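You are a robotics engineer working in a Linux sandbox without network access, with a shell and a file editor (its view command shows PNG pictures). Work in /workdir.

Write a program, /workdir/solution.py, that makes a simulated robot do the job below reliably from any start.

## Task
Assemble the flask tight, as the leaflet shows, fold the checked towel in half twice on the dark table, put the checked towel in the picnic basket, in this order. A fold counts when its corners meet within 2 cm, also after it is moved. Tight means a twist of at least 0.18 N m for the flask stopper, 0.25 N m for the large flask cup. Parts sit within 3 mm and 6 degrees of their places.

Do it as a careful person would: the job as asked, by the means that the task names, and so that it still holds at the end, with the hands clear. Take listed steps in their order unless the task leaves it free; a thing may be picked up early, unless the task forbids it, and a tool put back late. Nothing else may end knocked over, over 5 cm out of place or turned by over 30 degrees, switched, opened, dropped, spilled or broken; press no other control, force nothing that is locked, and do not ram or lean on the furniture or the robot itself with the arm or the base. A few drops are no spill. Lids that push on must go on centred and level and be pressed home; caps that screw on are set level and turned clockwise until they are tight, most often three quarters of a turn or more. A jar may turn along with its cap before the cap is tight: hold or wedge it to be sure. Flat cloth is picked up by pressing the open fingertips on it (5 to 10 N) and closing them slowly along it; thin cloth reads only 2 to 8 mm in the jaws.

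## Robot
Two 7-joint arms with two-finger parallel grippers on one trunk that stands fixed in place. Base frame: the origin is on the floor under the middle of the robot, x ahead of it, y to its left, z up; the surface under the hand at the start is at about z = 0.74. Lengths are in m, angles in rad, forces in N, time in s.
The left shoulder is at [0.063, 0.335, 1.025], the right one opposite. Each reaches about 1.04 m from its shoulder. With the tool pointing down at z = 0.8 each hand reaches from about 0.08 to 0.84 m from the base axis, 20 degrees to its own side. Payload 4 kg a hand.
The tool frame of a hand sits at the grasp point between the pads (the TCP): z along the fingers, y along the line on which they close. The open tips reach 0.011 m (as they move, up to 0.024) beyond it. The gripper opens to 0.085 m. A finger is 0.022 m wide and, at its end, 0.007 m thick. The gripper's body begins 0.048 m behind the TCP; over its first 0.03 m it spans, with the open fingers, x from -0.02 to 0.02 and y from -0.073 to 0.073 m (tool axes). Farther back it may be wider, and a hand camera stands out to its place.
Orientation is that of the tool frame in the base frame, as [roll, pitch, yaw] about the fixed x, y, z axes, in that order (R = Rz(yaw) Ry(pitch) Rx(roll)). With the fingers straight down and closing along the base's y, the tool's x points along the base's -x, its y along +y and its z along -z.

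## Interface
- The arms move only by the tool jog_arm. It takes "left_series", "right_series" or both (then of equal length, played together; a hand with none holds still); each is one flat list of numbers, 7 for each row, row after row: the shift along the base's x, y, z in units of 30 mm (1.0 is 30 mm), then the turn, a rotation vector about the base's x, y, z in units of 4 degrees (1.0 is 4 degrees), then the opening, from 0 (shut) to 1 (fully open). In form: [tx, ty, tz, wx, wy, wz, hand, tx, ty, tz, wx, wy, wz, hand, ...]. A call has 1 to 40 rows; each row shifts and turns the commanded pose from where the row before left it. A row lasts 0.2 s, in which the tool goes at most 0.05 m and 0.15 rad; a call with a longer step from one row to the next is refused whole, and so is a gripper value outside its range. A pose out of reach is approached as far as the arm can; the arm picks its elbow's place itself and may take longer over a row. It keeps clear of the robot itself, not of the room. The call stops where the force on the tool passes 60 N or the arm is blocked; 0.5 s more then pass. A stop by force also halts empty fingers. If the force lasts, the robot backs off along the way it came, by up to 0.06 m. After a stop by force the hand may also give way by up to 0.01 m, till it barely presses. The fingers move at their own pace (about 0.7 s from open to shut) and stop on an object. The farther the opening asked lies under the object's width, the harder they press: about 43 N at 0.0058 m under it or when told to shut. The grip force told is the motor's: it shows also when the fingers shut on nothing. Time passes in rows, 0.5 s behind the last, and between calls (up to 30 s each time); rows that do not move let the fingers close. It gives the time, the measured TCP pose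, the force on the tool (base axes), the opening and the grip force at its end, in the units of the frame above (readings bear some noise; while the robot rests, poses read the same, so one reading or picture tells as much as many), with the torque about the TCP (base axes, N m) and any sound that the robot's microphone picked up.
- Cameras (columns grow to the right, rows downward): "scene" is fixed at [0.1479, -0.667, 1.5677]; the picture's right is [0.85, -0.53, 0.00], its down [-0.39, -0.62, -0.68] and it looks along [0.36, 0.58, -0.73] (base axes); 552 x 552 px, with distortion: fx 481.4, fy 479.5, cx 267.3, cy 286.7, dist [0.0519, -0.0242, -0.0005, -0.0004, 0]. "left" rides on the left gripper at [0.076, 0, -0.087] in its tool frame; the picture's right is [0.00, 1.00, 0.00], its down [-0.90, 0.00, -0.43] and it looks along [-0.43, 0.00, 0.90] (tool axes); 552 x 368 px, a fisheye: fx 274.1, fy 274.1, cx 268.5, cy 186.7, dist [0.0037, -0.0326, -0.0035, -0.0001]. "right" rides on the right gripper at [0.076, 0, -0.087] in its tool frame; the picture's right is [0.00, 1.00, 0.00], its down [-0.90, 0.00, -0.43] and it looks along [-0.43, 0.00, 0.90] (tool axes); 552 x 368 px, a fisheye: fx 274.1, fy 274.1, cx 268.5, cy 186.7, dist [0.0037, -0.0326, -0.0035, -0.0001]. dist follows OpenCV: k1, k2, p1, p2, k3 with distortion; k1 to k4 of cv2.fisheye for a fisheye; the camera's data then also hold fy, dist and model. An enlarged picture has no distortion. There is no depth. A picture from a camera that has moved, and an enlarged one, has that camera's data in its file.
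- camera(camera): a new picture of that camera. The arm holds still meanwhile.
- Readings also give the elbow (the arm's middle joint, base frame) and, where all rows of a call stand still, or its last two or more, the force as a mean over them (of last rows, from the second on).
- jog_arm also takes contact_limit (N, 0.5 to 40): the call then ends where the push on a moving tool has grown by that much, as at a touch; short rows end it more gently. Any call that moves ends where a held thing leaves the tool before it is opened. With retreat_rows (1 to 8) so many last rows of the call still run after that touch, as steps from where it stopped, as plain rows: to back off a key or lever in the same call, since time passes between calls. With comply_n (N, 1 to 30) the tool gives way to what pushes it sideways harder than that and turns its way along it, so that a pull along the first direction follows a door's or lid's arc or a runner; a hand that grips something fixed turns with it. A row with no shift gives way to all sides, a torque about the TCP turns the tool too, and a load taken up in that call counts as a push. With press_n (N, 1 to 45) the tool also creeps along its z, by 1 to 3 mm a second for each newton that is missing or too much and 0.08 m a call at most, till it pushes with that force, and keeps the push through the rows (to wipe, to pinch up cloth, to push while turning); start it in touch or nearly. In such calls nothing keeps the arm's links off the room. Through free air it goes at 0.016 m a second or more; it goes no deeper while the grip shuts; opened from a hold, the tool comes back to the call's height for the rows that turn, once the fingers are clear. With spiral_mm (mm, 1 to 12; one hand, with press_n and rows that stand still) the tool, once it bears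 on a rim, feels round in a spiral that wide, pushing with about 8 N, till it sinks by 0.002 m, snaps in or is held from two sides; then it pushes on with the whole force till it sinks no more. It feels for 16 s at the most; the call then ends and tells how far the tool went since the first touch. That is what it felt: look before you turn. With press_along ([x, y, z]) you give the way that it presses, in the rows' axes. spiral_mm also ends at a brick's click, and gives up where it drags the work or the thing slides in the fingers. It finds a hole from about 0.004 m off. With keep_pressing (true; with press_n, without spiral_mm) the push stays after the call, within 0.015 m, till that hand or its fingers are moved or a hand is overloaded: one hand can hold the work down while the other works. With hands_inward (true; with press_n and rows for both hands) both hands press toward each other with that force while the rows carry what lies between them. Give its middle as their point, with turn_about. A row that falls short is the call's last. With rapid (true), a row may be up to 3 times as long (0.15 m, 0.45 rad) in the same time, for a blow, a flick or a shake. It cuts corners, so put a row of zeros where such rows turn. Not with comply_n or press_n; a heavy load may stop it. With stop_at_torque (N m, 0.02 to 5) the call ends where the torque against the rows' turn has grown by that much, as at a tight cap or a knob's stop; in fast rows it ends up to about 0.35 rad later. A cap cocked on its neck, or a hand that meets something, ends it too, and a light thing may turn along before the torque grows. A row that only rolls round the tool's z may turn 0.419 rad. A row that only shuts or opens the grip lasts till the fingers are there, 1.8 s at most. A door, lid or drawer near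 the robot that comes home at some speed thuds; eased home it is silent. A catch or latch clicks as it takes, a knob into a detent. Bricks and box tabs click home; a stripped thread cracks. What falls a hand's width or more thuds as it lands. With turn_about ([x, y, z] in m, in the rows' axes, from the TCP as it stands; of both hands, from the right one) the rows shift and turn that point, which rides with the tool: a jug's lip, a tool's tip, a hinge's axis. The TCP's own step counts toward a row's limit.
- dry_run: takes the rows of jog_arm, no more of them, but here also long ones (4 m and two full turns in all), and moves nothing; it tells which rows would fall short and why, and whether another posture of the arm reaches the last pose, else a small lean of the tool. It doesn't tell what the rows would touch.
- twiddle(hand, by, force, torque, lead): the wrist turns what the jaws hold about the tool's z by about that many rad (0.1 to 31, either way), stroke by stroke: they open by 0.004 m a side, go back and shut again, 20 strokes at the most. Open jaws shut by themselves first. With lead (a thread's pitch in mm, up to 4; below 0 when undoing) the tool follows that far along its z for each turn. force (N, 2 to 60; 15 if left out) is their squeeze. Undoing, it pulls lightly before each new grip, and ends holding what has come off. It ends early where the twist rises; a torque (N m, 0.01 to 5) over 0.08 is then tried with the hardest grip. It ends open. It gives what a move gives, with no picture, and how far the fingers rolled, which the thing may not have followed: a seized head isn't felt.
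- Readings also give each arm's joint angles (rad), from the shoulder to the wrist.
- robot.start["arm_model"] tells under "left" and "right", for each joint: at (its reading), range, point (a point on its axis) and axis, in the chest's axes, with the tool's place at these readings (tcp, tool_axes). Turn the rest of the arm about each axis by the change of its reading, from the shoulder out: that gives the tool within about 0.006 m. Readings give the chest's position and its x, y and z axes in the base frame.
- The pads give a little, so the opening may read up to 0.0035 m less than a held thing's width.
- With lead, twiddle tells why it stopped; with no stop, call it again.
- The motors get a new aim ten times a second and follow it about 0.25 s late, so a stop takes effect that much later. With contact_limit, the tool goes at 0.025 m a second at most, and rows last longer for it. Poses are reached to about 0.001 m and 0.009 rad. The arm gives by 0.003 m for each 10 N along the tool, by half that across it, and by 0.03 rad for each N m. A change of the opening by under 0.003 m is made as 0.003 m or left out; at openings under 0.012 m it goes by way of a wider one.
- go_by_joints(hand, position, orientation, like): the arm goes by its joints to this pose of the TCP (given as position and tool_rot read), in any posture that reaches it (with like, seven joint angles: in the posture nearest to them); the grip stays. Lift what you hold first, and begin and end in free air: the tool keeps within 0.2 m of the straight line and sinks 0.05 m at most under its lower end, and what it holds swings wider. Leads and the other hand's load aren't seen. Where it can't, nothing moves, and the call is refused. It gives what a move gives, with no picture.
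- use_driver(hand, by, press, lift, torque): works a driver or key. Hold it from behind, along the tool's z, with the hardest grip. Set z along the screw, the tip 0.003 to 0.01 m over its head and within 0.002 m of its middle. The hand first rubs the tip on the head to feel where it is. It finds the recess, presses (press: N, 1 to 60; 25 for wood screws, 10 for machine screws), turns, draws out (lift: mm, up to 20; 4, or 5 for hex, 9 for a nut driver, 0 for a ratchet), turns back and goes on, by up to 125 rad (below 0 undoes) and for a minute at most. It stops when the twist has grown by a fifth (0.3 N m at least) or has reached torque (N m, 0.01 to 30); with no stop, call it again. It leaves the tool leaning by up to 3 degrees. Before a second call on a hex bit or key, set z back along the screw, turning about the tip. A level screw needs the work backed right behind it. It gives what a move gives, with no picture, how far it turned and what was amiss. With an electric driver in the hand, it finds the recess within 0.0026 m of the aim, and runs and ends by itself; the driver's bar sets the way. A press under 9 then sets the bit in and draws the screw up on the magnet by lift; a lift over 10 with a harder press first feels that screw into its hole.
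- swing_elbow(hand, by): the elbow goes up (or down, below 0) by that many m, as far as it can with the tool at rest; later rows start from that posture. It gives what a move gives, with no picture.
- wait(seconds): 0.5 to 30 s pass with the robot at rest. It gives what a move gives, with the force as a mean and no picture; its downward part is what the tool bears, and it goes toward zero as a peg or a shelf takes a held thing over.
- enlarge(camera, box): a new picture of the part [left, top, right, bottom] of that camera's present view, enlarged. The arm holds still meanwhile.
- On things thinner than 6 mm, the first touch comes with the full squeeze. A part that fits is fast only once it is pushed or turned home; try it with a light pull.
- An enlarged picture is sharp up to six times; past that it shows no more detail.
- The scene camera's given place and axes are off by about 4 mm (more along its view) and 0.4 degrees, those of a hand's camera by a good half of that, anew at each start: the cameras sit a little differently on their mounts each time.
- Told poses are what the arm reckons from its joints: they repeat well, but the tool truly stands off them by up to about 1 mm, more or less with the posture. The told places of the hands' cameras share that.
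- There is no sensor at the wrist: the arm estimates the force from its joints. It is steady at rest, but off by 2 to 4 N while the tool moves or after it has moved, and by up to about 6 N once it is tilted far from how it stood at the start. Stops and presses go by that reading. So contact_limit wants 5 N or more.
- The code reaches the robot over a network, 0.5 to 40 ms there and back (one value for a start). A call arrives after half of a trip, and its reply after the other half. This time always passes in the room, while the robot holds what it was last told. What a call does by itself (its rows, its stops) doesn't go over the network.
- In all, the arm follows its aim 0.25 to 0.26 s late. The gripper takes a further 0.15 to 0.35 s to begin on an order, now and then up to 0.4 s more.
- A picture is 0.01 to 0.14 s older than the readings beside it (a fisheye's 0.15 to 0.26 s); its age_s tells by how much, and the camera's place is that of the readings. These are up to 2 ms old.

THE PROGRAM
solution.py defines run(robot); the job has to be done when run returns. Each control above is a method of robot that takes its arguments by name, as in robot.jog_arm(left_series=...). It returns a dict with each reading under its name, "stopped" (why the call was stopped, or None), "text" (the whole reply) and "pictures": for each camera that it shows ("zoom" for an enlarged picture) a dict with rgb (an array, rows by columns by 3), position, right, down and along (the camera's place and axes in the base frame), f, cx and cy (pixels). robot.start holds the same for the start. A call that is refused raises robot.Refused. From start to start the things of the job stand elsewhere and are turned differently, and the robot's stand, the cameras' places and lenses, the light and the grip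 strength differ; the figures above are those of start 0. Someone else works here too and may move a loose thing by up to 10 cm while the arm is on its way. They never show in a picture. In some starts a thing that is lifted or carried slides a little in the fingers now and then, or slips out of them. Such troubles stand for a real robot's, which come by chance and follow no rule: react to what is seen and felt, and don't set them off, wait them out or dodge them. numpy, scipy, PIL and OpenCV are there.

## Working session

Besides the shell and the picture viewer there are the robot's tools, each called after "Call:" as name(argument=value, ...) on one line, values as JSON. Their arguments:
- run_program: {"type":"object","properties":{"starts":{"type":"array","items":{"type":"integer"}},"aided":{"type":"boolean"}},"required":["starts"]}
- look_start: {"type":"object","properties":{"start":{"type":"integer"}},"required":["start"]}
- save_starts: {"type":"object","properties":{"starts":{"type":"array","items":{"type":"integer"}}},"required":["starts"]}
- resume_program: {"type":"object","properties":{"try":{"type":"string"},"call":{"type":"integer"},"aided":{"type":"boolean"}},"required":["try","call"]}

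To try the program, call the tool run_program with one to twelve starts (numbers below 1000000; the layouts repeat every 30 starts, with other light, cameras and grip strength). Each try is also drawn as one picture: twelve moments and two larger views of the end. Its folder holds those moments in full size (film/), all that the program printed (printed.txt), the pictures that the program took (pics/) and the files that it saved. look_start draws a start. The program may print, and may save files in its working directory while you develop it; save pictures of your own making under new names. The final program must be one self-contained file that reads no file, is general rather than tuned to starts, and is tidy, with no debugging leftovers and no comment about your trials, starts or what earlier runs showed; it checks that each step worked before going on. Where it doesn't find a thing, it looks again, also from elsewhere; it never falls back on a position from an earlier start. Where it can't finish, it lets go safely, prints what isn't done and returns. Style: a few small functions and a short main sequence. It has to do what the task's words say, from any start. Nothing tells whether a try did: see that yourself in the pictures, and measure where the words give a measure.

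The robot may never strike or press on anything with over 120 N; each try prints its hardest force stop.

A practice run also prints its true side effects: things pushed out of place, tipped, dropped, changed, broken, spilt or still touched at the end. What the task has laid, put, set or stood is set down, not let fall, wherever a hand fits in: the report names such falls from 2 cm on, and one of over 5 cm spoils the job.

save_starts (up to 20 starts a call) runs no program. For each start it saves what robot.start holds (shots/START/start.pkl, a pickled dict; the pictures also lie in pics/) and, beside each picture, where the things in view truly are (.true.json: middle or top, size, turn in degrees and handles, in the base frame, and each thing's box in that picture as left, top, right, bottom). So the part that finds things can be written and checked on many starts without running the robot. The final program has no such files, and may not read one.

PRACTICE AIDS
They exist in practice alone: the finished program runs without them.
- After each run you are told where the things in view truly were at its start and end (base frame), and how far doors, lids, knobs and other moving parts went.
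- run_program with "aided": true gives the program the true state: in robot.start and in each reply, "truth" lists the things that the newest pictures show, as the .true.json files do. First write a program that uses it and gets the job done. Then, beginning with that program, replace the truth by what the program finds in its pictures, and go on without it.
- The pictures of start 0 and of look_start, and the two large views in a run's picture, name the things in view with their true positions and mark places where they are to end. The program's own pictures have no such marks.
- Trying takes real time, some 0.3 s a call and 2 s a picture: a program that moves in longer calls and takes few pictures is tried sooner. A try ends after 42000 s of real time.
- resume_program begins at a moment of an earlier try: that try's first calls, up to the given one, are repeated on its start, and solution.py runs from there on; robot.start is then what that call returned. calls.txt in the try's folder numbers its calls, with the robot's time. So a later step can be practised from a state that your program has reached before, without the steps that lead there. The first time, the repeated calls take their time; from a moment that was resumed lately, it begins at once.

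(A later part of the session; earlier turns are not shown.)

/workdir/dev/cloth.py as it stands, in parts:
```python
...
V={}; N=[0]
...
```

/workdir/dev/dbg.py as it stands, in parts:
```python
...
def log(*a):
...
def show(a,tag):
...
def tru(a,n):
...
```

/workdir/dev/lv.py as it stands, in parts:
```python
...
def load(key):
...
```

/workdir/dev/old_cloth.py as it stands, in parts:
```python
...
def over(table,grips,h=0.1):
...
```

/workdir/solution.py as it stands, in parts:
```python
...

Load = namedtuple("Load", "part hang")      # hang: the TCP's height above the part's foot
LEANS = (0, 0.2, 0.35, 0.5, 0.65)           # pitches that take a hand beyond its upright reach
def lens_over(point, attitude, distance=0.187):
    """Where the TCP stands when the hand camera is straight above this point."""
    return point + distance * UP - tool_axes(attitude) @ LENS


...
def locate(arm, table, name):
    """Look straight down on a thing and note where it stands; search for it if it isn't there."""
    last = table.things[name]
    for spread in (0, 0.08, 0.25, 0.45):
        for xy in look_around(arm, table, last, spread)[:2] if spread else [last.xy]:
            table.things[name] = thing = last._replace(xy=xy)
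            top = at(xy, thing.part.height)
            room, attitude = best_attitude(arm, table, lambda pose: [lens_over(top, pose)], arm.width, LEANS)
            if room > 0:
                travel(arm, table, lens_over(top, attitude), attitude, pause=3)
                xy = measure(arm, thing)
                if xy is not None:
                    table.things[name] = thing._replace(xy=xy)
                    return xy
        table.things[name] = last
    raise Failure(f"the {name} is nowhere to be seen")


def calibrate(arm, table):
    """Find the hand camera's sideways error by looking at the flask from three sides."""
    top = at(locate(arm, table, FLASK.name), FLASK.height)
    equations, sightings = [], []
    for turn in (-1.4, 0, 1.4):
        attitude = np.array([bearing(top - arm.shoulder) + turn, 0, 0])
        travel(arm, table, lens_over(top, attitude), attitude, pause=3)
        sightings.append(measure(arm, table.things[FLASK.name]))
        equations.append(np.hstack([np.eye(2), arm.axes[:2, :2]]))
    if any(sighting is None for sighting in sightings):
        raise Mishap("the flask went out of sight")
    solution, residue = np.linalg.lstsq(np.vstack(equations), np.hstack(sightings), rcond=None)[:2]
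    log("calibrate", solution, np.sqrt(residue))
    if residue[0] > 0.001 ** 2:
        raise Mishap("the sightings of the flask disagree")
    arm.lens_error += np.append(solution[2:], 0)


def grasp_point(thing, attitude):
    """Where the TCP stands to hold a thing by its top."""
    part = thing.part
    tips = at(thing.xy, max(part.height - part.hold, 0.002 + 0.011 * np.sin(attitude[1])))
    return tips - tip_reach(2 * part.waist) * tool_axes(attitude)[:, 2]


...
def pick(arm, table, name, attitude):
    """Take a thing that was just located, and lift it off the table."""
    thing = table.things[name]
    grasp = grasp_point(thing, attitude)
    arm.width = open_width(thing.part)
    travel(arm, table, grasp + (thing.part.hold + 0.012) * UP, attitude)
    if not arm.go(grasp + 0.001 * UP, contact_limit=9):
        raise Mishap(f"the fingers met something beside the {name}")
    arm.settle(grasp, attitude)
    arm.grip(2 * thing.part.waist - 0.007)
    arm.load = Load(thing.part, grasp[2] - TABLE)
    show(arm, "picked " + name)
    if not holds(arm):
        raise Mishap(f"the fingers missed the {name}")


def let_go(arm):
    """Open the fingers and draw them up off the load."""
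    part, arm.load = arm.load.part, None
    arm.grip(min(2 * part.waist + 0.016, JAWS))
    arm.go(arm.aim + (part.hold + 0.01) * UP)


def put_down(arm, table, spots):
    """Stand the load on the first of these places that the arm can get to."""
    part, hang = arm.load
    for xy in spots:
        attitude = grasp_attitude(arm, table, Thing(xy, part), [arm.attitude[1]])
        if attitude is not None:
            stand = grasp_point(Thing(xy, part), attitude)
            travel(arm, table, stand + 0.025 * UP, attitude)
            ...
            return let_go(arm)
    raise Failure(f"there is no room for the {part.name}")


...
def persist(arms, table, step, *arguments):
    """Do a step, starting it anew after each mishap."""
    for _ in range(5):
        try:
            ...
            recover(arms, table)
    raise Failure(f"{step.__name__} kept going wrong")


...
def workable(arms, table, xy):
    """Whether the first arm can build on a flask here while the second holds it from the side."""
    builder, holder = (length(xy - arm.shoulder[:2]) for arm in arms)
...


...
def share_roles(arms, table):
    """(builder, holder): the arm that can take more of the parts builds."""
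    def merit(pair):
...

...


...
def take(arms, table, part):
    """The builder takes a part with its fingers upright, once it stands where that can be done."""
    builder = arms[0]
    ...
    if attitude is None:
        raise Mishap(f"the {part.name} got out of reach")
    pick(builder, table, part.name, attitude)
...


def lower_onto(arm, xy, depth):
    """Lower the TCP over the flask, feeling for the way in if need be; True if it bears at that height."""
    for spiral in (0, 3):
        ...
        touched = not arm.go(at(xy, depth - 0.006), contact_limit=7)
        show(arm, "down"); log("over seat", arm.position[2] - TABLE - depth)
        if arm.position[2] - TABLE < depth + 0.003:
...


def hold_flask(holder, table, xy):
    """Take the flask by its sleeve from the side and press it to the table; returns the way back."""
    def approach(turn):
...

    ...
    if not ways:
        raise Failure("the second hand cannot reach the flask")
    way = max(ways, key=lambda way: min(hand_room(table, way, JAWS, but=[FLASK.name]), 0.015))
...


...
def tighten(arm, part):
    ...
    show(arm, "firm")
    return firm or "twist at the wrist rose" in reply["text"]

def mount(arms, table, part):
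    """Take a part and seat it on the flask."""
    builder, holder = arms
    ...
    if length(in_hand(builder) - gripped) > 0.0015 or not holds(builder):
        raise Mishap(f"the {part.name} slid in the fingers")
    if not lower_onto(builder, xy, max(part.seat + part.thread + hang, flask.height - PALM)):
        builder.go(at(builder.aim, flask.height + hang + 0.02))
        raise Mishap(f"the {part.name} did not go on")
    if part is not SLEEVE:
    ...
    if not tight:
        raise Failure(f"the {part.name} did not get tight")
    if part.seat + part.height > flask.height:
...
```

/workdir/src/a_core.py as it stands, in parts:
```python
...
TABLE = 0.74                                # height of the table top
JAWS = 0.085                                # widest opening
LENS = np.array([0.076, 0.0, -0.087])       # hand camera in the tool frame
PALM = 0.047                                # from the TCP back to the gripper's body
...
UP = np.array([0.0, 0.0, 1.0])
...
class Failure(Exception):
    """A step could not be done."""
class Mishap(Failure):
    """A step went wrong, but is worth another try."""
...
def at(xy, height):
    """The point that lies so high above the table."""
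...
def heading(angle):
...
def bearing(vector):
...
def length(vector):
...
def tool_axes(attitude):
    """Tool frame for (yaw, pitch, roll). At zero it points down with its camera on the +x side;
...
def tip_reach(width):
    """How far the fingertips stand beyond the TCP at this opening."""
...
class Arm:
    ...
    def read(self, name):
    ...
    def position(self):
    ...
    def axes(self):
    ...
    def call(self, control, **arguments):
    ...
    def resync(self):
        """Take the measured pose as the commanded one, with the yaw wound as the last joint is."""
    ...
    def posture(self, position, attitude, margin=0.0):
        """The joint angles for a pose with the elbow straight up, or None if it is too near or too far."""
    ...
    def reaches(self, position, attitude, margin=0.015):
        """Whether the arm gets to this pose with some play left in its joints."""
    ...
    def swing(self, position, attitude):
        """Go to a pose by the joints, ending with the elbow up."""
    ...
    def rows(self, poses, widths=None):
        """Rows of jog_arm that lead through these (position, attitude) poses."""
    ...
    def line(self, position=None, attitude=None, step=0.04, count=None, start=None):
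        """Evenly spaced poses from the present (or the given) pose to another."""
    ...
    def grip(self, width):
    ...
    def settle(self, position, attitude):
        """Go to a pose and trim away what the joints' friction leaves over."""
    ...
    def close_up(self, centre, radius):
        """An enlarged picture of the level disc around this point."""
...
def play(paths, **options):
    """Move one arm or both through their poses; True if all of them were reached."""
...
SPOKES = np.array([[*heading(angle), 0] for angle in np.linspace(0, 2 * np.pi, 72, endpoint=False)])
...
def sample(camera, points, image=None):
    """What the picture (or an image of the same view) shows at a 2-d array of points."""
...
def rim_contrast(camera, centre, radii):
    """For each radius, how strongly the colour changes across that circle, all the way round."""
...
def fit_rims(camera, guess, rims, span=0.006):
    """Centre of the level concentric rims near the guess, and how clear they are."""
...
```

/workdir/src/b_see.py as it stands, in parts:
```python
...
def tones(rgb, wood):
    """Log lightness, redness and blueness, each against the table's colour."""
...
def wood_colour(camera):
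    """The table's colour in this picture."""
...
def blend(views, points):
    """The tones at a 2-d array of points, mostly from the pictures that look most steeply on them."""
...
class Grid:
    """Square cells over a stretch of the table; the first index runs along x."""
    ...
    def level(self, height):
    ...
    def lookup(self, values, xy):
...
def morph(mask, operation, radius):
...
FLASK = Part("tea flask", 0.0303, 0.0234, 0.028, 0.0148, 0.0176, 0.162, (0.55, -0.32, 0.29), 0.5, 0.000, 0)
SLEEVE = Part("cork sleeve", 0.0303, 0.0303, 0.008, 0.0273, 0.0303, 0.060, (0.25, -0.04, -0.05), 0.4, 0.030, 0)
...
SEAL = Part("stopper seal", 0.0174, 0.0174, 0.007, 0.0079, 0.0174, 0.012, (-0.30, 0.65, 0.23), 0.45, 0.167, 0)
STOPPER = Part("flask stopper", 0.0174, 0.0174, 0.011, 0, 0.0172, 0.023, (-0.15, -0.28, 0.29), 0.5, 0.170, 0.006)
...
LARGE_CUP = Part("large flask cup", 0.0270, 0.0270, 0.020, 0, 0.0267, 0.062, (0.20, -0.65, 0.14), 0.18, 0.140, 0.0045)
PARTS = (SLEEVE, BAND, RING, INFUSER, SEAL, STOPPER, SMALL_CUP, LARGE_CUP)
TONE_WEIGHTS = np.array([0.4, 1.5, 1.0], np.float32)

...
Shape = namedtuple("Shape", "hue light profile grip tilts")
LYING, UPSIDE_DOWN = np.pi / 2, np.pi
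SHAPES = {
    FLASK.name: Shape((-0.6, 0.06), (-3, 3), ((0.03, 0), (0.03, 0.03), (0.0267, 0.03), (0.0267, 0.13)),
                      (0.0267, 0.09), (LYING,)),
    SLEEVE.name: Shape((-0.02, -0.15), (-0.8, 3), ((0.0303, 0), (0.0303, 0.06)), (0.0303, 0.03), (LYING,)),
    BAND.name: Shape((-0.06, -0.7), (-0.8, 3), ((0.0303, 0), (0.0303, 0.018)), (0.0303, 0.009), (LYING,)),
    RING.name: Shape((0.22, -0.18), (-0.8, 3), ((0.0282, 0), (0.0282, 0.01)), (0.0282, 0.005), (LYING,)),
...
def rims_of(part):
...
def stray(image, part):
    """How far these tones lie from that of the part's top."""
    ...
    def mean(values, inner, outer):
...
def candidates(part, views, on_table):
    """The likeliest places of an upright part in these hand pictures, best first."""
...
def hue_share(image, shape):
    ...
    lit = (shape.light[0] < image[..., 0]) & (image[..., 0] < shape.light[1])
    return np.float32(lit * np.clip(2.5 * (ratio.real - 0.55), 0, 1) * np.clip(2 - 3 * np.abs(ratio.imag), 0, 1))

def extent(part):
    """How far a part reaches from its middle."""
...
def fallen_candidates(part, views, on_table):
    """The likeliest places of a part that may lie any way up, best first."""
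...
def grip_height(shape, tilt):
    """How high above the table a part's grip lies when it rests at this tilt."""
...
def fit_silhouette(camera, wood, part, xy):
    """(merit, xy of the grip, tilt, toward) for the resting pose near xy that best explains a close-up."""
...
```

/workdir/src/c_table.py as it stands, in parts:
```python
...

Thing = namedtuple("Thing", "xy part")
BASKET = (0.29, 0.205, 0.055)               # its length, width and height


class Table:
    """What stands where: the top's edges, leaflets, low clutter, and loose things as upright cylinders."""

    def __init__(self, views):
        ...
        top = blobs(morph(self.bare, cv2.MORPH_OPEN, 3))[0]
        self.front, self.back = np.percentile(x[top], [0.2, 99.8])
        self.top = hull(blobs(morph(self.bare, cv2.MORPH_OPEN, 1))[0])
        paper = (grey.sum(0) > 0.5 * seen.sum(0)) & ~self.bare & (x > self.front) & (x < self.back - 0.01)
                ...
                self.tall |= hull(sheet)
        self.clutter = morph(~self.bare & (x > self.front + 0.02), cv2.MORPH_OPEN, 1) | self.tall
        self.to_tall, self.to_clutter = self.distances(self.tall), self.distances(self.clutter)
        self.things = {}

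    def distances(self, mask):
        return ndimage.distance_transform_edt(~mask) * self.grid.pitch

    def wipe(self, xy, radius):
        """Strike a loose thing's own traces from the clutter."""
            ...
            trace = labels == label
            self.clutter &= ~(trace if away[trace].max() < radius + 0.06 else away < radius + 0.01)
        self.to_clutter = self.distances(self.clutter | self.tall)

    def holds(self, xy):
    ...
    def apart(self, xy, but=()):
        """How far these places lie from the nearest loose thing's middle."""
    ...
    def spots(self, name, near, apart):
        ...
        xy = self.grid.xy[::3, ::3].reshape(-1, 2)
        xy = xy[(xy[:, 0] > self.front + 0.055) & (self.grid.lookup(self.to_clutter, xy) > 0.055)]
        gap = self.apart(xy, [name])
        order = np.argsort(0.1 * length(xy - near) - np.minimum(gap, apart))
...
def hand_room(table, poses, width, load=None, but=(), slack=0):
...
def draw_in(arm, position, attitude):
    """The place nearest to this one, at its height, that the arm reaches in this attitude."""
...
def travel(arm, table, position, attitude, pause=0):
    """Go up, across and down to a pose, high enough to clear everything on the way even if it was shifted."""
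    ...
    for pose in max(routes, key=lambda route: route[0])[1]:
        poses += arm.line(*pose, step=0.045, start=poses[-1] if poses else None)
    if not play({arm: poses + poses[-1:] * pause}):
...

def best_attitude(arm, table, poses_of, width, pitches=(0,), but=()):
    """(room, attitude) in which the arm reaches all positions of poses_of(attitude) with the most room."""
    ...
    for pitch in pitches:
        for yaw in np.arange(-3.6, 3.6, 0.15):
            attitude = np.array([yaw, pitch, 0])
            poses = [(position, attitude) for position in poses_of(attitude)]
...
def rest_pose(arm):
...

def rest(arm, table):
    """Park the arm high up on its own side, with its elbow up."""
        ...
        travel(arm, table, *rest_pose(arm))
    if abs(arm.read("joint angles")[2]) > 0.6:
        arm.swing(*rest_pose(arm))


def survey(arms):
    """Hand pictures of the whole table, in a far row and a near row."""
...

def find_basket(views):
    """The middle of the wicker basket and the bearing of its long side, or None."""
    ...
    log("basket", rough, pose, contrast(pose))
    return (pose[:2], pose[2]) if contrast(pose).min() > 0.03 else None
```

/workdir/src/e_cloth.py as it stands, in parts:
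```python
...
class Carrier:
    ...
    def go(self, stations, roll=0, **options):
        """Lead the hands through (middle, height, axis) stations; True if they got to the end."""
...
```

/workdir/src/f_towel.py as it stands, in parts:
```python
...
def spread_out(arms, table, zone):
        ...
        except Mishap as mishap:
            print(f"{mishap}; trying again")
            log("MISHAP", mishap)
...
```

View /tmp/m.png

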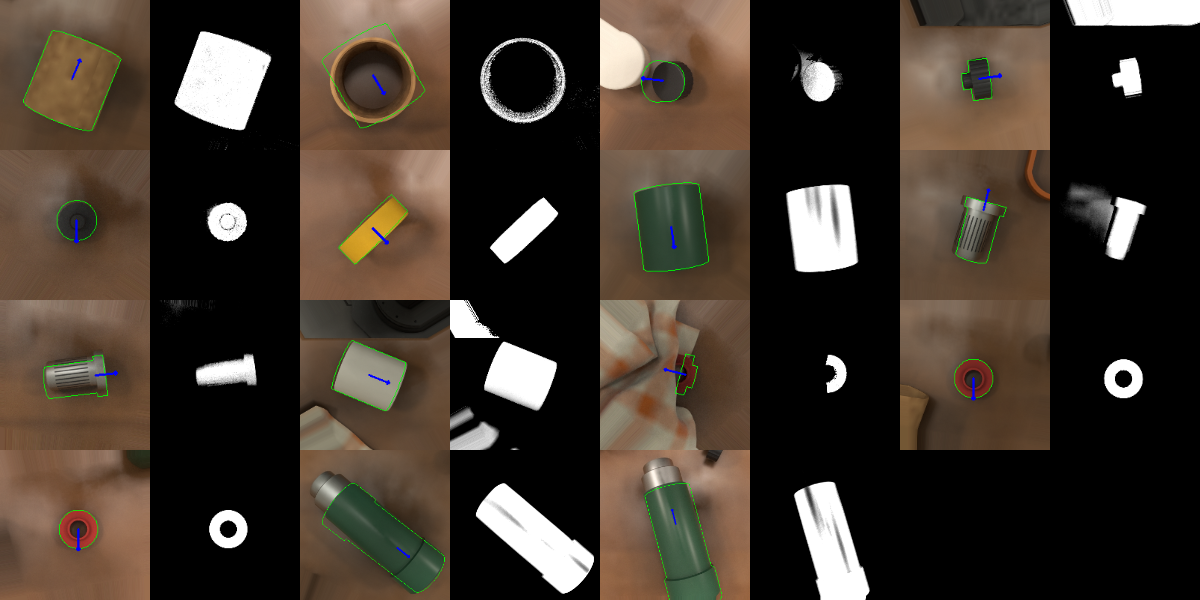

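```bash
cd /workdir; python3 - <<'E'
s=open('/workdir/src/b_see.py').read()
s=s.replace("""    FLASK.name: Shape((-0.6, 0.06), (-3, 3), ((0.03, 0), (0.03, 0.03), (0.0267, 0.03), (0.0267, 0.13)),
                      (0.0267, 0.09), (LYING,)),""","""    FLASK.name: Shape((-0.33, 0.14), (-3, 3), ((0.03, 0), (0.0267, 0.04), (0.0267, 0.13), (0.018, 0.162)),
                      (0.0267, 0.09), (LYING,)),""")
s=s.replace("np.clip(2.5 * (ratio.real - 0.55), 0, 1) * np.clip(2 - 3 * np.abs(ratio.imag), 0, 1))","np.clip(2.2 * (ratio.real - 0.48), 0, 1) * np.clip(3 - 4.5 * np.abs(np.angle(ratio)), 0, 1))")
open('/workdir/src/b_see.py','w').write(s)

s=open('/workdir/src/c_table.py').read()
s=s.replace('''Thing = namedtuple("Thing", "xy part")
''','''# tilt: from upright, or None if that is not known; toward: the bearing to which a tilted thing's top points
Thing = namedtuple("Thing", "xy part tilt toward", defaults=(0, 0))
''')
s=s.replace('''        self.front, self.back = np.percentile(x[top], [0.2, 99.8])
''','''        self.front, self.back = front_edge(views, np.percentile(x[top], 0.2), grid.xy[top][:, 1]), np.percentile(x[top], 99.8)
''')
s=s.replace('''class Table:
''','''def front_edge(views, about, ys):
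    """Where the table's near edge runs, given roughly that and the ys of its bare cells."""
    grid = Grid((about - 0.03, np.percentile(ys, 20)), (about + 0.03, np.percentile(ys, 80)), 0.002)
    woodiness = np.median(blend(views, grid.level(0)) @ [1, 3, 0], 1)
    return grid.xy[np.argmax(np.gradient(ndimage.gaussian_filter1d(woodiness, 1))), 0, 0]


class Table:
''')
s=s.replace('''        self.clutter = morph(~self.bare & (x > self.front + 0.02), cv2.MORPH_OPEN, 1) | self.tall
        self.to_tall, self.to_clutter = self.distances(self.tall), self.distances(self.clutter)
        self.things = {}

    def distances(self, mask):
        return ndimage.distance_transform_edt(~mask) * self.grid.pitch
''','''        self.to_tall, self.things = self.distances(self.tall), {}
        self.set_clutter(morph(~self.bare & (x > self.front + 0.015) & (x < self.back - 0.025), cv2.MORPH_OPEN, 1))

    def distances(self, mask):
        return ndimage.distance_transform_edt(~mask) * self.grid.pitch

    def set_clutter(self, mask):
        self.clutter, self.to_clutter = mask, self.distances(mask | self.tall)
''')
s=s.replace('''            self.clutter &= ~(trace if away[trace].max() < radius + 0.06 else away < radius + 0.01)
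        self.to_clutter = self.distances(self.clutter | self.tall)
''','''            self.set_clutter(self.clutter & ~(trace if away[trace].max() < radius + 0.06 else away < radius + 0.01))
''')
s=s.replace('''        xy = xy[(xy[:, 0] > self.front + 0.055) & (self.grid.lookup(self.to_clutter, xy) > 0.055)]
''','''        xy = xy[(xy[:, 0] > self.front + 0.055) & (xy[:, 0] < self.back - 0.05)
                & (self.grid.lookup(self.to_clutter, xy) > 0.055)]
''')
s=s.replace("poses += arm.line(*pose, step=0.045, start=poses[-1] if poses else None)","poses += arm.line(*pose, step=0.03 if arm.load else 0.045, start=poses[-1] if poses else None)")
s=s.replace('''def best_attitude(arm, table, poses_of, width, pitches=(0,), but=()):''','''def best_attitude(arm, table, poses_of, width, pitches=(0,), but=(), yaws=np.arange(-3.6, 3.6, 0.15)):''')
s=s.replace("        for yaw in np.arange(-3.6, 3.6, 0.15):\n","        for yaw in yaws:\n")
s=s.replace('''    if abs(arm.read("joint angles")[2]) > 0.6:
        arm.swing(*rest_pose(arm))
''','''    if elbow_astray(arm):
        arm.swing(*rest_pose(arm))
''')
s=s.replace('''def rest(arm, table):''','''def elbow_astray(arm):
    return abs(arm.read("joint angles")[2]) > 0.3


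def rest(arm, table):''')
i=s.index("def survey"); j=s.index("def find_basket")
s=s[:i]+'''def get_ready(arms):
    """Bring both arms from any start to their resting places."""
    play({arm: arm.line([0.42, arm.aim[1], 1.15]) for arm in arms})
    for arm in arms:
        arm.swing(*rest_pose(arm))


def survey(arms):
    """Hand pictures of the whole table, in three rows."""
    views = []
    for x, pitch, order in [(0.64, 0.5, 1), (0.5, 0.35, -1), (0.43, -0.15, 1)]:
        for sideways in [(0.6, -0.2), (0.4, -0.4), (0.2, -0.6), (0.0, -0.75)][::order]:
            paths = {arm: arm.line([x, y, 1.08], (0, pitch, 0)) for arm, y in zip(arms, sideways)}
            play({arm: poses + poses[-1:] * 3 for arm, poses in paths.items()})
            views += [arm.picture() for arm in arms]
    for index, arm in enumerate(arms):
        arm.wood = np.median([wood_colour(view) for view in views[index::2]], 0)
    return views


'''+s[j:]
s=s.replace("return (pose[:2], pose[2]) if contrast(pose).min() > 0.03 else None","return (pose[:2], pose[2]) if np.sort(contrast(pose))[1] > 0.05 else None")
open('/workdir/src/c_table.py','w').write(s)
E
cat > src/d_flask.py <<'E'


# ---------------------------------------------------------------- finding and carrying parts

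Load = namedtuple("Load", "part hang")      # hang: the TCP's height above the part's foot
LEANS = (0, 0.2, 0.35, 0.5, 0.65)           # pitches that take a hand beyond its upright reach


def lens_over(point, attitude, distance=0.187):
    """Where the TCP stands when the hand camera is straight above this point."""
    return point + distance * UP - tool_axes(attitude) @ LENS


def measure(arm, thing):
    """The thing, placed exactly by its top face as seen from above; None if it doesn't stand upright about there."""
    part, top = thing.part, at(thing.xy, thing.part.height)
    picture = arm.close_up(top, part.rim + 0.016)
    centre, contrast = fit_rims(picture, top, rims_of(part), 0.009)
    face = sample(picture, (centre + max((part.hole + part.rim) / 2, part.rim - 0.003) * SPOKES)[None])
    unlike = np.percentile(stray(tones(face, arm.wood), part), 80)
    plain = np.arange(max(part.hole + 0.0014, 0.004), part.rim - 0.0014, 0.0002)
    rings = rim_contrast(picture, centre, plain).max() if len(plain) > 10 else 0
    log("measure", part.name, part.height, (centre - top)[:2], "c", contrast / len(rims_of(part)), "u", unlike, "r", rings, "true", miss(arm, part.name, centre))
    if contrast < part.clear * len(rims_of(part)) or unlike > 0.6 or rings > 0.25:
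        return None
    return Thing((centre - arm.axes @ arm.lens_error)[:2], part)


def examine(arm, thing):
    """How a thing that was dropped stands or lies, as seen from above; None if it isn't about there."""
    picture = arm.close_up(at(thing.xy, thing.part.radius), extent(thing.part) + 0.03)
    merit, xy, tilt, toward = fit_silhouette(picture, arm.wood, thing.part, thing.xy)
    log("examine", thing.part.name, merit, xy, tilt, toward, V["fits"], tru(arm, thing.part.name))
    fallen = Thing(xy - (arm.axes @ arm.lens_error)[:2], thing.part, tilt, toward) if merit > 0.27 else None
    return measure(arm, fallen if fallen and tilt == UPSIDE_DOWN else thing) or fallen


def look_around(arm, table, thing, wide):
    """Likely places of a thing, from new pictures near where it was or over a wide stretch of the table."""
    views, name = [], thing.part.name
    for x in (table.front + 0.14, table.back - 0.14) if wide else thing.xy[:1]:
        for sideways in (-0.3, -0.1, 0.1, 0.3) if wide else (-0.09, 0, 0.09):
            target = at((x, thing.xy[1] + sideways), 0)
            attitude = np.array([bearing(target - arm.shoulder) / 2, 0.2, 0])
            travel(arm, table, draw_in(arm, lens_over(target, attitude, 0.44), attitude), attitude, pause=3)
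            views.append(arm.picture())

    def free(xy):
        return table.holds(xy) & (table.apart(xy, [name]) > 0.03) & (length(xy - thing.xy) < (0.6 if wide else 0.2))

    upright = candidates(thing.part, views, free)
    if thing.tilt == 0:
        return upright
    fallen = fallen_candidates(thing.part, views, free)
    return fallen[:1] + upright[:1] + fallen[1:] + upright[1:]


def locate(arm, table, name):
    """Look straight down on a thing and note how it stands; search for it if it isn't there."""
    last = table.things[name]
    for search in (None, "near", "wide", "wide"):
        for xy in look_around(arm, table, last, search == "wide") if search else [last.xy] * (last.tilt == 0):
            table.things[name] = guess = last._replace(xy=xy)
            top = at(xy, last.part.height)
            room, attitude = best_attitude(arm, table, lambda pose: [lens_over(top, pose)], arm.width, LEANS)
            if room > 0:
                travel(arm, table, lens_over(top, attitude), attitude, pause=3)
                thing = measure(arm, guess) if last.tilt == 0 else examine(arm, guess)
                if thing:
                    table.things[name] = thing
                    return thing
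        table.things[name] = last = last._replace(tilt=None) if search == "wide" else last
    raise Failure(f"the {name} is nowhere to be seen")


def grasp_point(thing, attitude):
    """Where the TCP stands to hold a thing by its top."""
    part = thing.part
    tips = at(thing.xy, max(part.height - part.hold, 0.002 + 0.011 * np.sin(attitude[1])))
    return tips - tip_reach(2 * part.waist) * tool_axes(attitude)[:, 2]


def open_width(part):
    return min(2 * part.waist + 0.022, JAWS)


def grasp_attitude(arm, table, thing, pitch=0, **choice):
    """The best attitude with this pitch in which the arm can take or leave a thing, or None."""
    def poses_of(attitude):
        return [grasp_point(thing, attitude) + lift * UP for lift in (0, 0.05)]

    room, attitude = best_attitude(arm, table, poses_of, open_width(thing.part), [pitch], [thing.part.name], **choice)
    return attitude if room > 0.003 else None


def holds(arm):
    return abs(arm.opening - 2 * arm.load.part.waist) < 0.004


def pick(arm, table, thing, attitude):
    """Take hold of a thing that was just located."""
    name, grasp = thing.part.name, grasp_point(thing, attitude)
    arm.width = open_width(thing.part)
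    travel(arm, table, grasp + (thing.part.hold + 0.012) * UP, attitude)
    if not arm.go(grasp + 0.001 * UP, contact_limit=9):
        raise Mishap(f"the fingers met something beside the {name}")
    arm.settle(grasp, attitude)
    arm.grip(0)
    arm.load = Load(thing.part, grasp[2] - TABLE)
    del table.things[name]
    show(arm, "picked " + name)
    if not holds(arm):
        raise Mishap(f"the fingers missed the {name}")


def let_go(arm):
    """Open the fingers and draw them up off the load."""
    part, arm.load = arm.load.part, None
    arm.grip(min(2 * part.waist + 0.016, JAWS))
    arm.go(arm.aim + (part.hold + 0.01) * UP)


def lower(arm, table, xy, attitude):
    """Carry the load to this place and lower it till it touches the table."""
    stand = grasp_point(Thing(xy, arm.load.part), attitude)
    travel(arm, table, stand + 0.025 * UP, attitude)
    arm.go(stand - 0.003 * UP, contact_limit=6)


def put_down(arm, table, spots):
    """Stand the load on the first of these places that the arm can get to."""
    part = arm.load.part
    for xy in spots:
        attitude = grasp_attitude(arm, table, Thing(xy, part), arm.attitude[1])
        if attitude is not None:
            lower(arm, table, xy, attitude)
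            table.things[part.name] = Thing(xy, part)
            return let_go(arm)
    raise Failure(f"there is no room for the {part.name}")


def turning_place(arm, table, name, pitches):
    """A free place, and a yaw with which the hand can swing through these pitches there."""
    for xy in table.spots(name, arm.aim[:2], 0.14)[::3]:
        for yaw in bearing(xy - arm.shoulder[:2]) + np.array([1.6, -1.6, 1.9, -1.9, 1.3, -1.3, 2.2, -2.2, 1, -1]):
            poses = [(at(xy, height), np.array([yaw, pitch, 0]))
                     for pitch in np.linspace(min(pitches), max(pitches), 5) for height in (0.025, 0.2)]
            if (all(arm.reaches(*pose) and arm.posture(*pose)[5] > 0.3 and abs(arm.posture(*pose)[6]) < 2.6 for pose in poses)
                    and hand_room(table, poses, JAWS) > 0.005):
                return xy, yaw
    raise Failure(f"there is no room to turn the {name} upright")


def pad_point(height, pitch, width):
    """The point between the pads (tool axes) that takes a thing at this height; for a low one, their lower corner."""
    inset = min(0.011, (height - 0.002) / (np.cos(pitch) + abs(np.sin(pitch))))
    return np.array([np.clip(-pitch / 0.3, -1, 1) * (0.011 - inset), 0, tip_reach(width) - inset])


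def tip_up(arm, shape, xy, tilt, pitches):
    """Take the part between the fingers anew at the first pitch, lift it, and set it down at the second."""
    width, height = 2 * shape.grip[0], grip_height(shape, tilt)
    first, second = (np.array([arm.attitude[0], pitch, 0]) for pitch in pitches)
    arm.grip(width + 0.008)
    play({arm: [(at(xy, height) - tool_axes(attitude) @ pad_point(height, attitude[1], width), attitude)
                for attitude in np.linspace(arm.attitude, first, 16)[1:]]})
    arm.grip(0)
    show(arm, "regripped")
    rested = at(xy, grip_height(shape, tilt - np.ptp(pitches))) - tool_axes(second) @ pad_point(height, first[1], width)
    above = at(rested, np.hypot(*shape.grip) + 0.035)
    if not holds(arm) or not (arm.go(above, step=0.02) and arm.go(above, second)):
        raise Mishap(f"the {arm.load.part.name} got away")
    arm.go(rested - 0.003 * UP, contact_limit=7)
    show(arm, "tipped")


def stand_up(arm, table, thing):
    """Carry a fallen part to a roomy place and turn it upright there, in one or two strokes."""
    part, shape, tilt = thing.part, SHAPES[thing.part.name], thing.tilt
    top = part.height if tilt == UPSIDE_DOWN else grip_height(shape, tilt) + part.radius
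    lump = part._replace(radius=max(part.radius, part.height / 2), waist=shape.grip[0], height=top,
                         hold=top - grip_height(shape, tilt) + 0.011)
    turns = [tilt] if tilt < UPSIDE_DOWN else [2.0] if part is SEAL else [LYING, LYING]
    step = 0.15 if tilt == UPSIDE_DOWN else 2 * np.pi if part.name == FLASK.name else np.pi
    attitude = grasp_attitude(arm, table, Thing(thing.xy, lump), yaws=thing.toward + np.arange(-2 * np.pi, 5, step))
    if attitude is None:
        raise Failure(f"the {part.name} lies where the hand cannot take it")
    forward = tilt == UPSIDE_DOWN or np.cos(attitude[0] - thing.toward) > 0
    pitches = turns[0] * np.array([-0.35, 0.65] if forward else [0.65, -0.35])
    pick(arm, table, Thing(thing.xy, lump), attitude)
    xy, yaw = turning_place(arm, table, part.name, pitches)
    lower(arm, table, xy, np.array([yaw, 0, 0]))
    for done in range(len(turns)):
        tip_up(arm, shape, xy, tilt - sum(turns[:done]), pitches)
    arm.load, table.things[part.name] = None, Thing(xy, part, None)
    arm.grip(open_width(lump))
    arm.go(arm.aim - 0.06 * arm.axes[:, 2])
    arm.go(at(arm.aim, max(part.height + 0.05, 0.15)))
    arm.go(attitude=[yaw, 0, 0])


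def find(arm, other, table, name):
    """Locate a thing with this arm, and get it upright if it has fallen over."""
    rest(other, table)
    for _ in range(5):
        if elbow_astray(arm) and not arm.load:
            rest(arm, table)
        thing = locate(arm, table, name)
        if thing.tilt == 0:
            return thing
        if arm.load:
            raise Mishap(f"the {name} has fallen over")
        nearer, farther = sorted((arm, other), key=lambda arm: length(thing.xy - arm.shoulder[:2]))
        rest(farther, table)
        stand_up(nearer, table, thing)
        rest(other, table)
    raise Failure(f"the {name} would not stand")


def move(arms, table, name, spots):
    """Carry a thing to the first of these places that one of the arms can bring it to."""
    arms = sorted(arms, key=lambda arm: length(table.things[name].xy - arm.shoulder[:2]))
    thing = find(*arms, table, name)
    grasps = [(arm, grasp_attitude(arm, table, thing, pitch)) for pitch in LEANS for arm in arms]
    for xy in spots:
        for arm, attitude in grasps:
            if attitude is not None and grasp_attitude(arm, table, Thing(xy, thing.part), attitude[1]) is not None:
                if arm is not arms[0] and length(find(*arms[::-1], table, name).xy - thing.xy) > 0.008:
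                    raise Mishap(f"the {name} was shifted")
                pick(arm, table, table.things[name], attitude)
                return put_down(arm, table, [xy])
    raise Failure(f"neither hand can move the {name}")


def recover(arms, table):
    """After a mishap: stand a held part on the table, or note where one was lost."""
    for arm in arms:
        if arm.load:
            part = arm.load.part
            whole = part if part.rim == part.radius or part.height > 0.1 else BY_NAME[part.name]
            if holds(arm):
                put_down(arm, table, table.spots(part.name, arm.aim[:2], 0.11))
            else:
                table.things[part.name] = Thing(arm.position[:2], part)
                let_go(arm)
            table.things[part.name] = Thing(table.things[part.name].xy, whole, None)


def persist(arms, table, step, *arguments):
    """Do a step, starting it anew after each mishap."""
    for _ in range(6):
        try:
            recover(arms, table)
            return step(arms, table, *arguments)
        except Mishap as mishap:
            print(f"{mishap}; trying again")
            log("MISHAP", mishap); show(arms[0], "mishap"); show(arms[1], "mishap")
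    raise Failure(f"{step.__name__} kept going wrong")


# ---------------------------------------------------------------- assembling the flask

def workable(arms, table, xy):
    """Whether the first arm can build on a flask here while the second holds it from the side."""
    builder, holder = (length(xy - arm.shoulder[:2]) for arm in arms)
    return ((0.36 < builder) & (builder < 0.6) & (0.73 < holder) & (holder < 0.97)
            & (table.grid.lookup(table.to_tall, xy) > 0.15) & (xy[..., 0] > table.front + 0.035))


def work_spots(arms, table):
    spots = table.spots(FLASK.name, table.things[FLASK.name].xy, 0.12)
    return spots[workable(arms, table, spots)]


def share_roles(arms, table):
    """(builder, holder): the arm that can take more of the parts builds."""
    def merit(pair):
        within = sum(grasp_attitude(pair[0], table, table.things[part.name]) is not None for part in PARTS)
        return len(work_spots(pair, table)) > 0, within

    return max((arms, arms[::-1]), key=merit)


def calibrate(arms, table):
    """Find the builder's camera's sideways error by looking at the flask from three sides."""
    arm, flask = arms[0], find(*arms, table, FLASK.name)
    top, equations, sightings = at(flask.xy, FLASK.height), [], []
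    for turn in (-1.4, 0, 1.4):
        attitude = np.array([bearing(top - arm.shoulder) + turn, 0, 0])
        travel(arm, table, lens_over(top, attitude), attitude, pause=3)
        sightings.append(measure(arm, flask))
        equations.append(np.hstack([np.eye(2), arm.axes[:2, :2]]))
    if not all(sightings):
        raise Mishap("the flask went out of sight")
    solution, residue = np.linalg.lstsq(np.vstack(equations), np.hstack([seen.xy for seen in sightings]), rcond=None)[:2]
    log("calibrate", solution, np.sqrt(residue))
    if residue[0] > 0.001 ** 2:
        raise Mishap("the sightings of the flask disagree")
    arm.lens_error += np.append(solution[2:], 0)


def set_up(arms, table, apart):
    """Stand the flask where both arms can work on it, unless it is there and so far from the loose parts."""
    xy = table.things[FLASK.name].xy
    if table.things[FLASK.name].tilt != 0 or not workable(arms, table, xy) or table.apart(xy, [FLASK.name]) < apart:
        move(arms, table, FLASK.name, work_spots(arms, table))


def in_hand(arm):
    """The edges on the load's top as the hand camera sees them, on a grid that is fixed in the hand."""
    part, hang = arm.load
    arm.go(pause=1)
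    top = arm.position + arm.axes[:, 2] * (hang - part.height)
    cells = Grid([-part.rim - 0.008] * 2, [part.rim + 0.008] * 2, 0.0003).xy
    view = np.sqrt(sample(arm.close_up(top, part.rim + 0.012), top + cells @ arm.axes[:, :2].T))
    edges = np.sqrt(length(np.concatenate(np.gradient(cv2.GaussianBlur(view, (0, 0), 1.5), axis=(0, 1)), -1)))
    return edges, length(cells)


def slip(part, before, after):
    """How far the load's top has shifted between two sights of it in the hand."""
    (first, radius), (second, _), inner = before, after, (slice(20, -20),) * 2
    rims = np.min([np.abs(radius - rim) for rim in rims_of(part)], 0) < 0.005
    match = cv2.matchTemplate(second, np.float32((first - first[rims].mean()) * rims)[inner], cv2.TM_CCORR)
    log("slip", np.subtract(cv2.minMaxLoc(match)[3], 20) * 0.3)
    return 0.0003 * length(np.subtract(cv2.minMaxLoc(match)[3], 20))


def take(arms, table, part):
    """The builder takes a part with its fingers upright, once it stands where that can be done."""
    builder = arms[0]
    if grasp_attitude(builder, table, table.things[part.name]) is None:
        spots = table.spots(part.name, table.things[FLASK.name].xy, 0.12)
        move(arms, table, part.name, (xy for xy in spots if grasp_attitude(builder, table, Thing(xy, part)) is not None))
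    thing = find(*arms, table, part.name)
    attitude = grasp_attitude(builder, table, thing)
    if attitude is None:
        raise Mishap(f"the {part.name} got out of reach")
    pick(builder, table, thing, attitude)


def lower_onto(arm, xy, depth):
    """Lower the TCP over the flask, feeling for the way in if need be; True if it bears at that height."""
    for spiral in (0, 3):
        if spiral:
            arm.go(pause=2, press_n=8, spiral_mm=spiral)
            show(arm, "spiral")
            xy = arm.position[:2]
        touched = not arm.go(at(xy, depth - 0.006), contact_limit=7)
        log("over seat", arm.position[2] - TABLE - depth, touched)
        if arm.position[2] - TABLE < depth + 0.003:
            return touched
    return False


def hold_flask(holder, table, xy):
    """Take the flask by its sleeve from the side and press it to the table; returns the way back."""
    def approach(turn):
        attitude = np.array([bearing(xy - holder.shoulder[:2]) + turn, 1.35, 0])
        back = -np.append(heading(attitude[0]), 0)
        return [(at(xy, height) + out * back, attitude) for out, height in ((0.2, 0.37), (0.1, 0.115), (0, 0.092))]

    ways = [way for way in map(approach, (0, 0.15, -0.15, 0.3, -0.3)) if all(holder.reaches(*pose) for pose in way)]
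    if not ways:
        raise Mishap("the second hand cannot reach the flask")
    way = max(ways, key=lambda way: min(hand_room(table, way, JAWS, but=[FLASK.name]), 0.015))
    holder.grip(JAWS)
    holder.swing(*way[0])
    holder.go(*way[1])
    holder.settle(*way[2])
    holder.grip(0)
    holder.go(pause=3, press_n=16, press_along=[0, 0, -1], keep_pressing=True)
    show(holder, "holding")
    return way[::-1]


def release_flask(holder, way):
    holder.go(holder.position + 0.0003 * UP)
    holder.grip(JAWS)
    for pose in way[1:]:
        holder.go(*pose)
    holder.swing(*rest_pose(holder))


def tighten(arm, part):
    """Screw the held part down its whole thread; True once a further stroke meets the full twist at its start."""
    turned = 0
    for _ in range(4):
        reply = arm.call("twiddle", hand=arm.side, by=20, force=20, torque=TWISTS[part.name], lead=1000 * LEAD)
        arm.resync()
        arm.width = arm.opening
        turned += reply["fingers rolled"]
        show(arm, "twiddle"); log("   ", tru(arm, part.name))
        if "twist at the wrist rose" in reply["text"] and reply["fingers rolled"] < 1:
            return turned > 0.7 * 2 * np.pi * part.thread / LEAD
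    return False


def mount(arms, table, part):
    """Take a part and seat it on the flask."""
    builder, holder = arms
    set_up(arms, table, 0.06)
    take(arms, table, part)
    hang, gripped = builder.load.hang, in_hand(builder)
    xy, flask = find(*arms, table, FLASK.name)[:2]
    if not workable(arms, table, xy) and length(xy - builder.shoulder[:2]) > 0.6:
        raise Mishap("the flask was shifted")
    if slip(part, gripped, in_hand(builder)) > 0.0015 or not holds(builder):
        raise Mishap(f"the {part.name} slid in the fingers")
    attitude = np.array([bearing(xy - builder.shoulder[:2]), 0, 0])
    travel(builder, table, at(xy, flask.height + hang + 0.025), attitude)
    builder.settle(at(xy, flask.height + hang + 0.01), attitude)
    if not lower_onto(builder, xy, max(part.seat + part.thread + hang, flask.height - PALM)):
        builder.go(at(builder.aim, flask.height + hang + 0.02))
        raise Mishap(f"the {part.name} did not go on")
    if part is not SLEEVE:
        builder.go(pause=3, press_n=10)
    tight = True
    if part.thread:
        way = hold_flask(holder, table, builder.position[:2])
        tight = tighten(builder, part)
    let_go(builder)
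    builder.go(at(builder.aim, max(flask.height, part.seat + part.height) + 0.04))
    if part.thread:
        release_flask(holder, way)
    if not tight:
        raise Failure(f"the {part.name} did not get tight")
    if part.seat + part.height > flask.height:
        crown = part._replace(name=FLASK.name, radius=FLASK.radius, height=part.seat + part.height)
        table.things[FLASK.name] = Thing(builder.position[:2], crown)


def assemble(arms, table, views):
    """Build the flask up from its parts, in the leaflet's order."""
    for part in (FLASK, *PARTS):
        places = candidates(part, views, lambda xy: table.holds(xy) & (table.apart(xy) > 0.035))
        table.things[part.name] = Thing(places[0] if places else np.array([table.front + 0.2, 0.2]), part)
        log("first", part.name, np.round(V["scores"], 2), miss(arms[0], part.name, table.things[part.name].xy, True))
        table.wipe(table.things[part.name].xy, part.radius)
    arms = share_roles(arms, table)
    log("builder", arms[0].side)
    persist(arms, table, set_up, 0.1)
    persist(arms, table, calibrate)
    for part in PARTS:
        persist(arms, table, mount, part)
        log("mounted", part.name, arms[0].readings["clock"])
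    persist(arms, table, lambda arms, table: find(*arms, table, FLASK.name))
E
python3 - <<'E'
s=open('/workdir/src/b_see.py').read()
s=s.replace('''TONE_WEIGHTS =''','''BY_NAME = {part.name: part for part in (FLASK, *PARTS)}
TWISTS = {STOPPER.name: 0.3, LARGE_CUP.name: 0.4}       # N m; well over what counts as tight
LEAD = 0.003                                # pitch of both threads
TONE_WEIGHTS =''')
open('/workdir/src/b_see.py','w').write(s)
E
```

```text
(no output)
```

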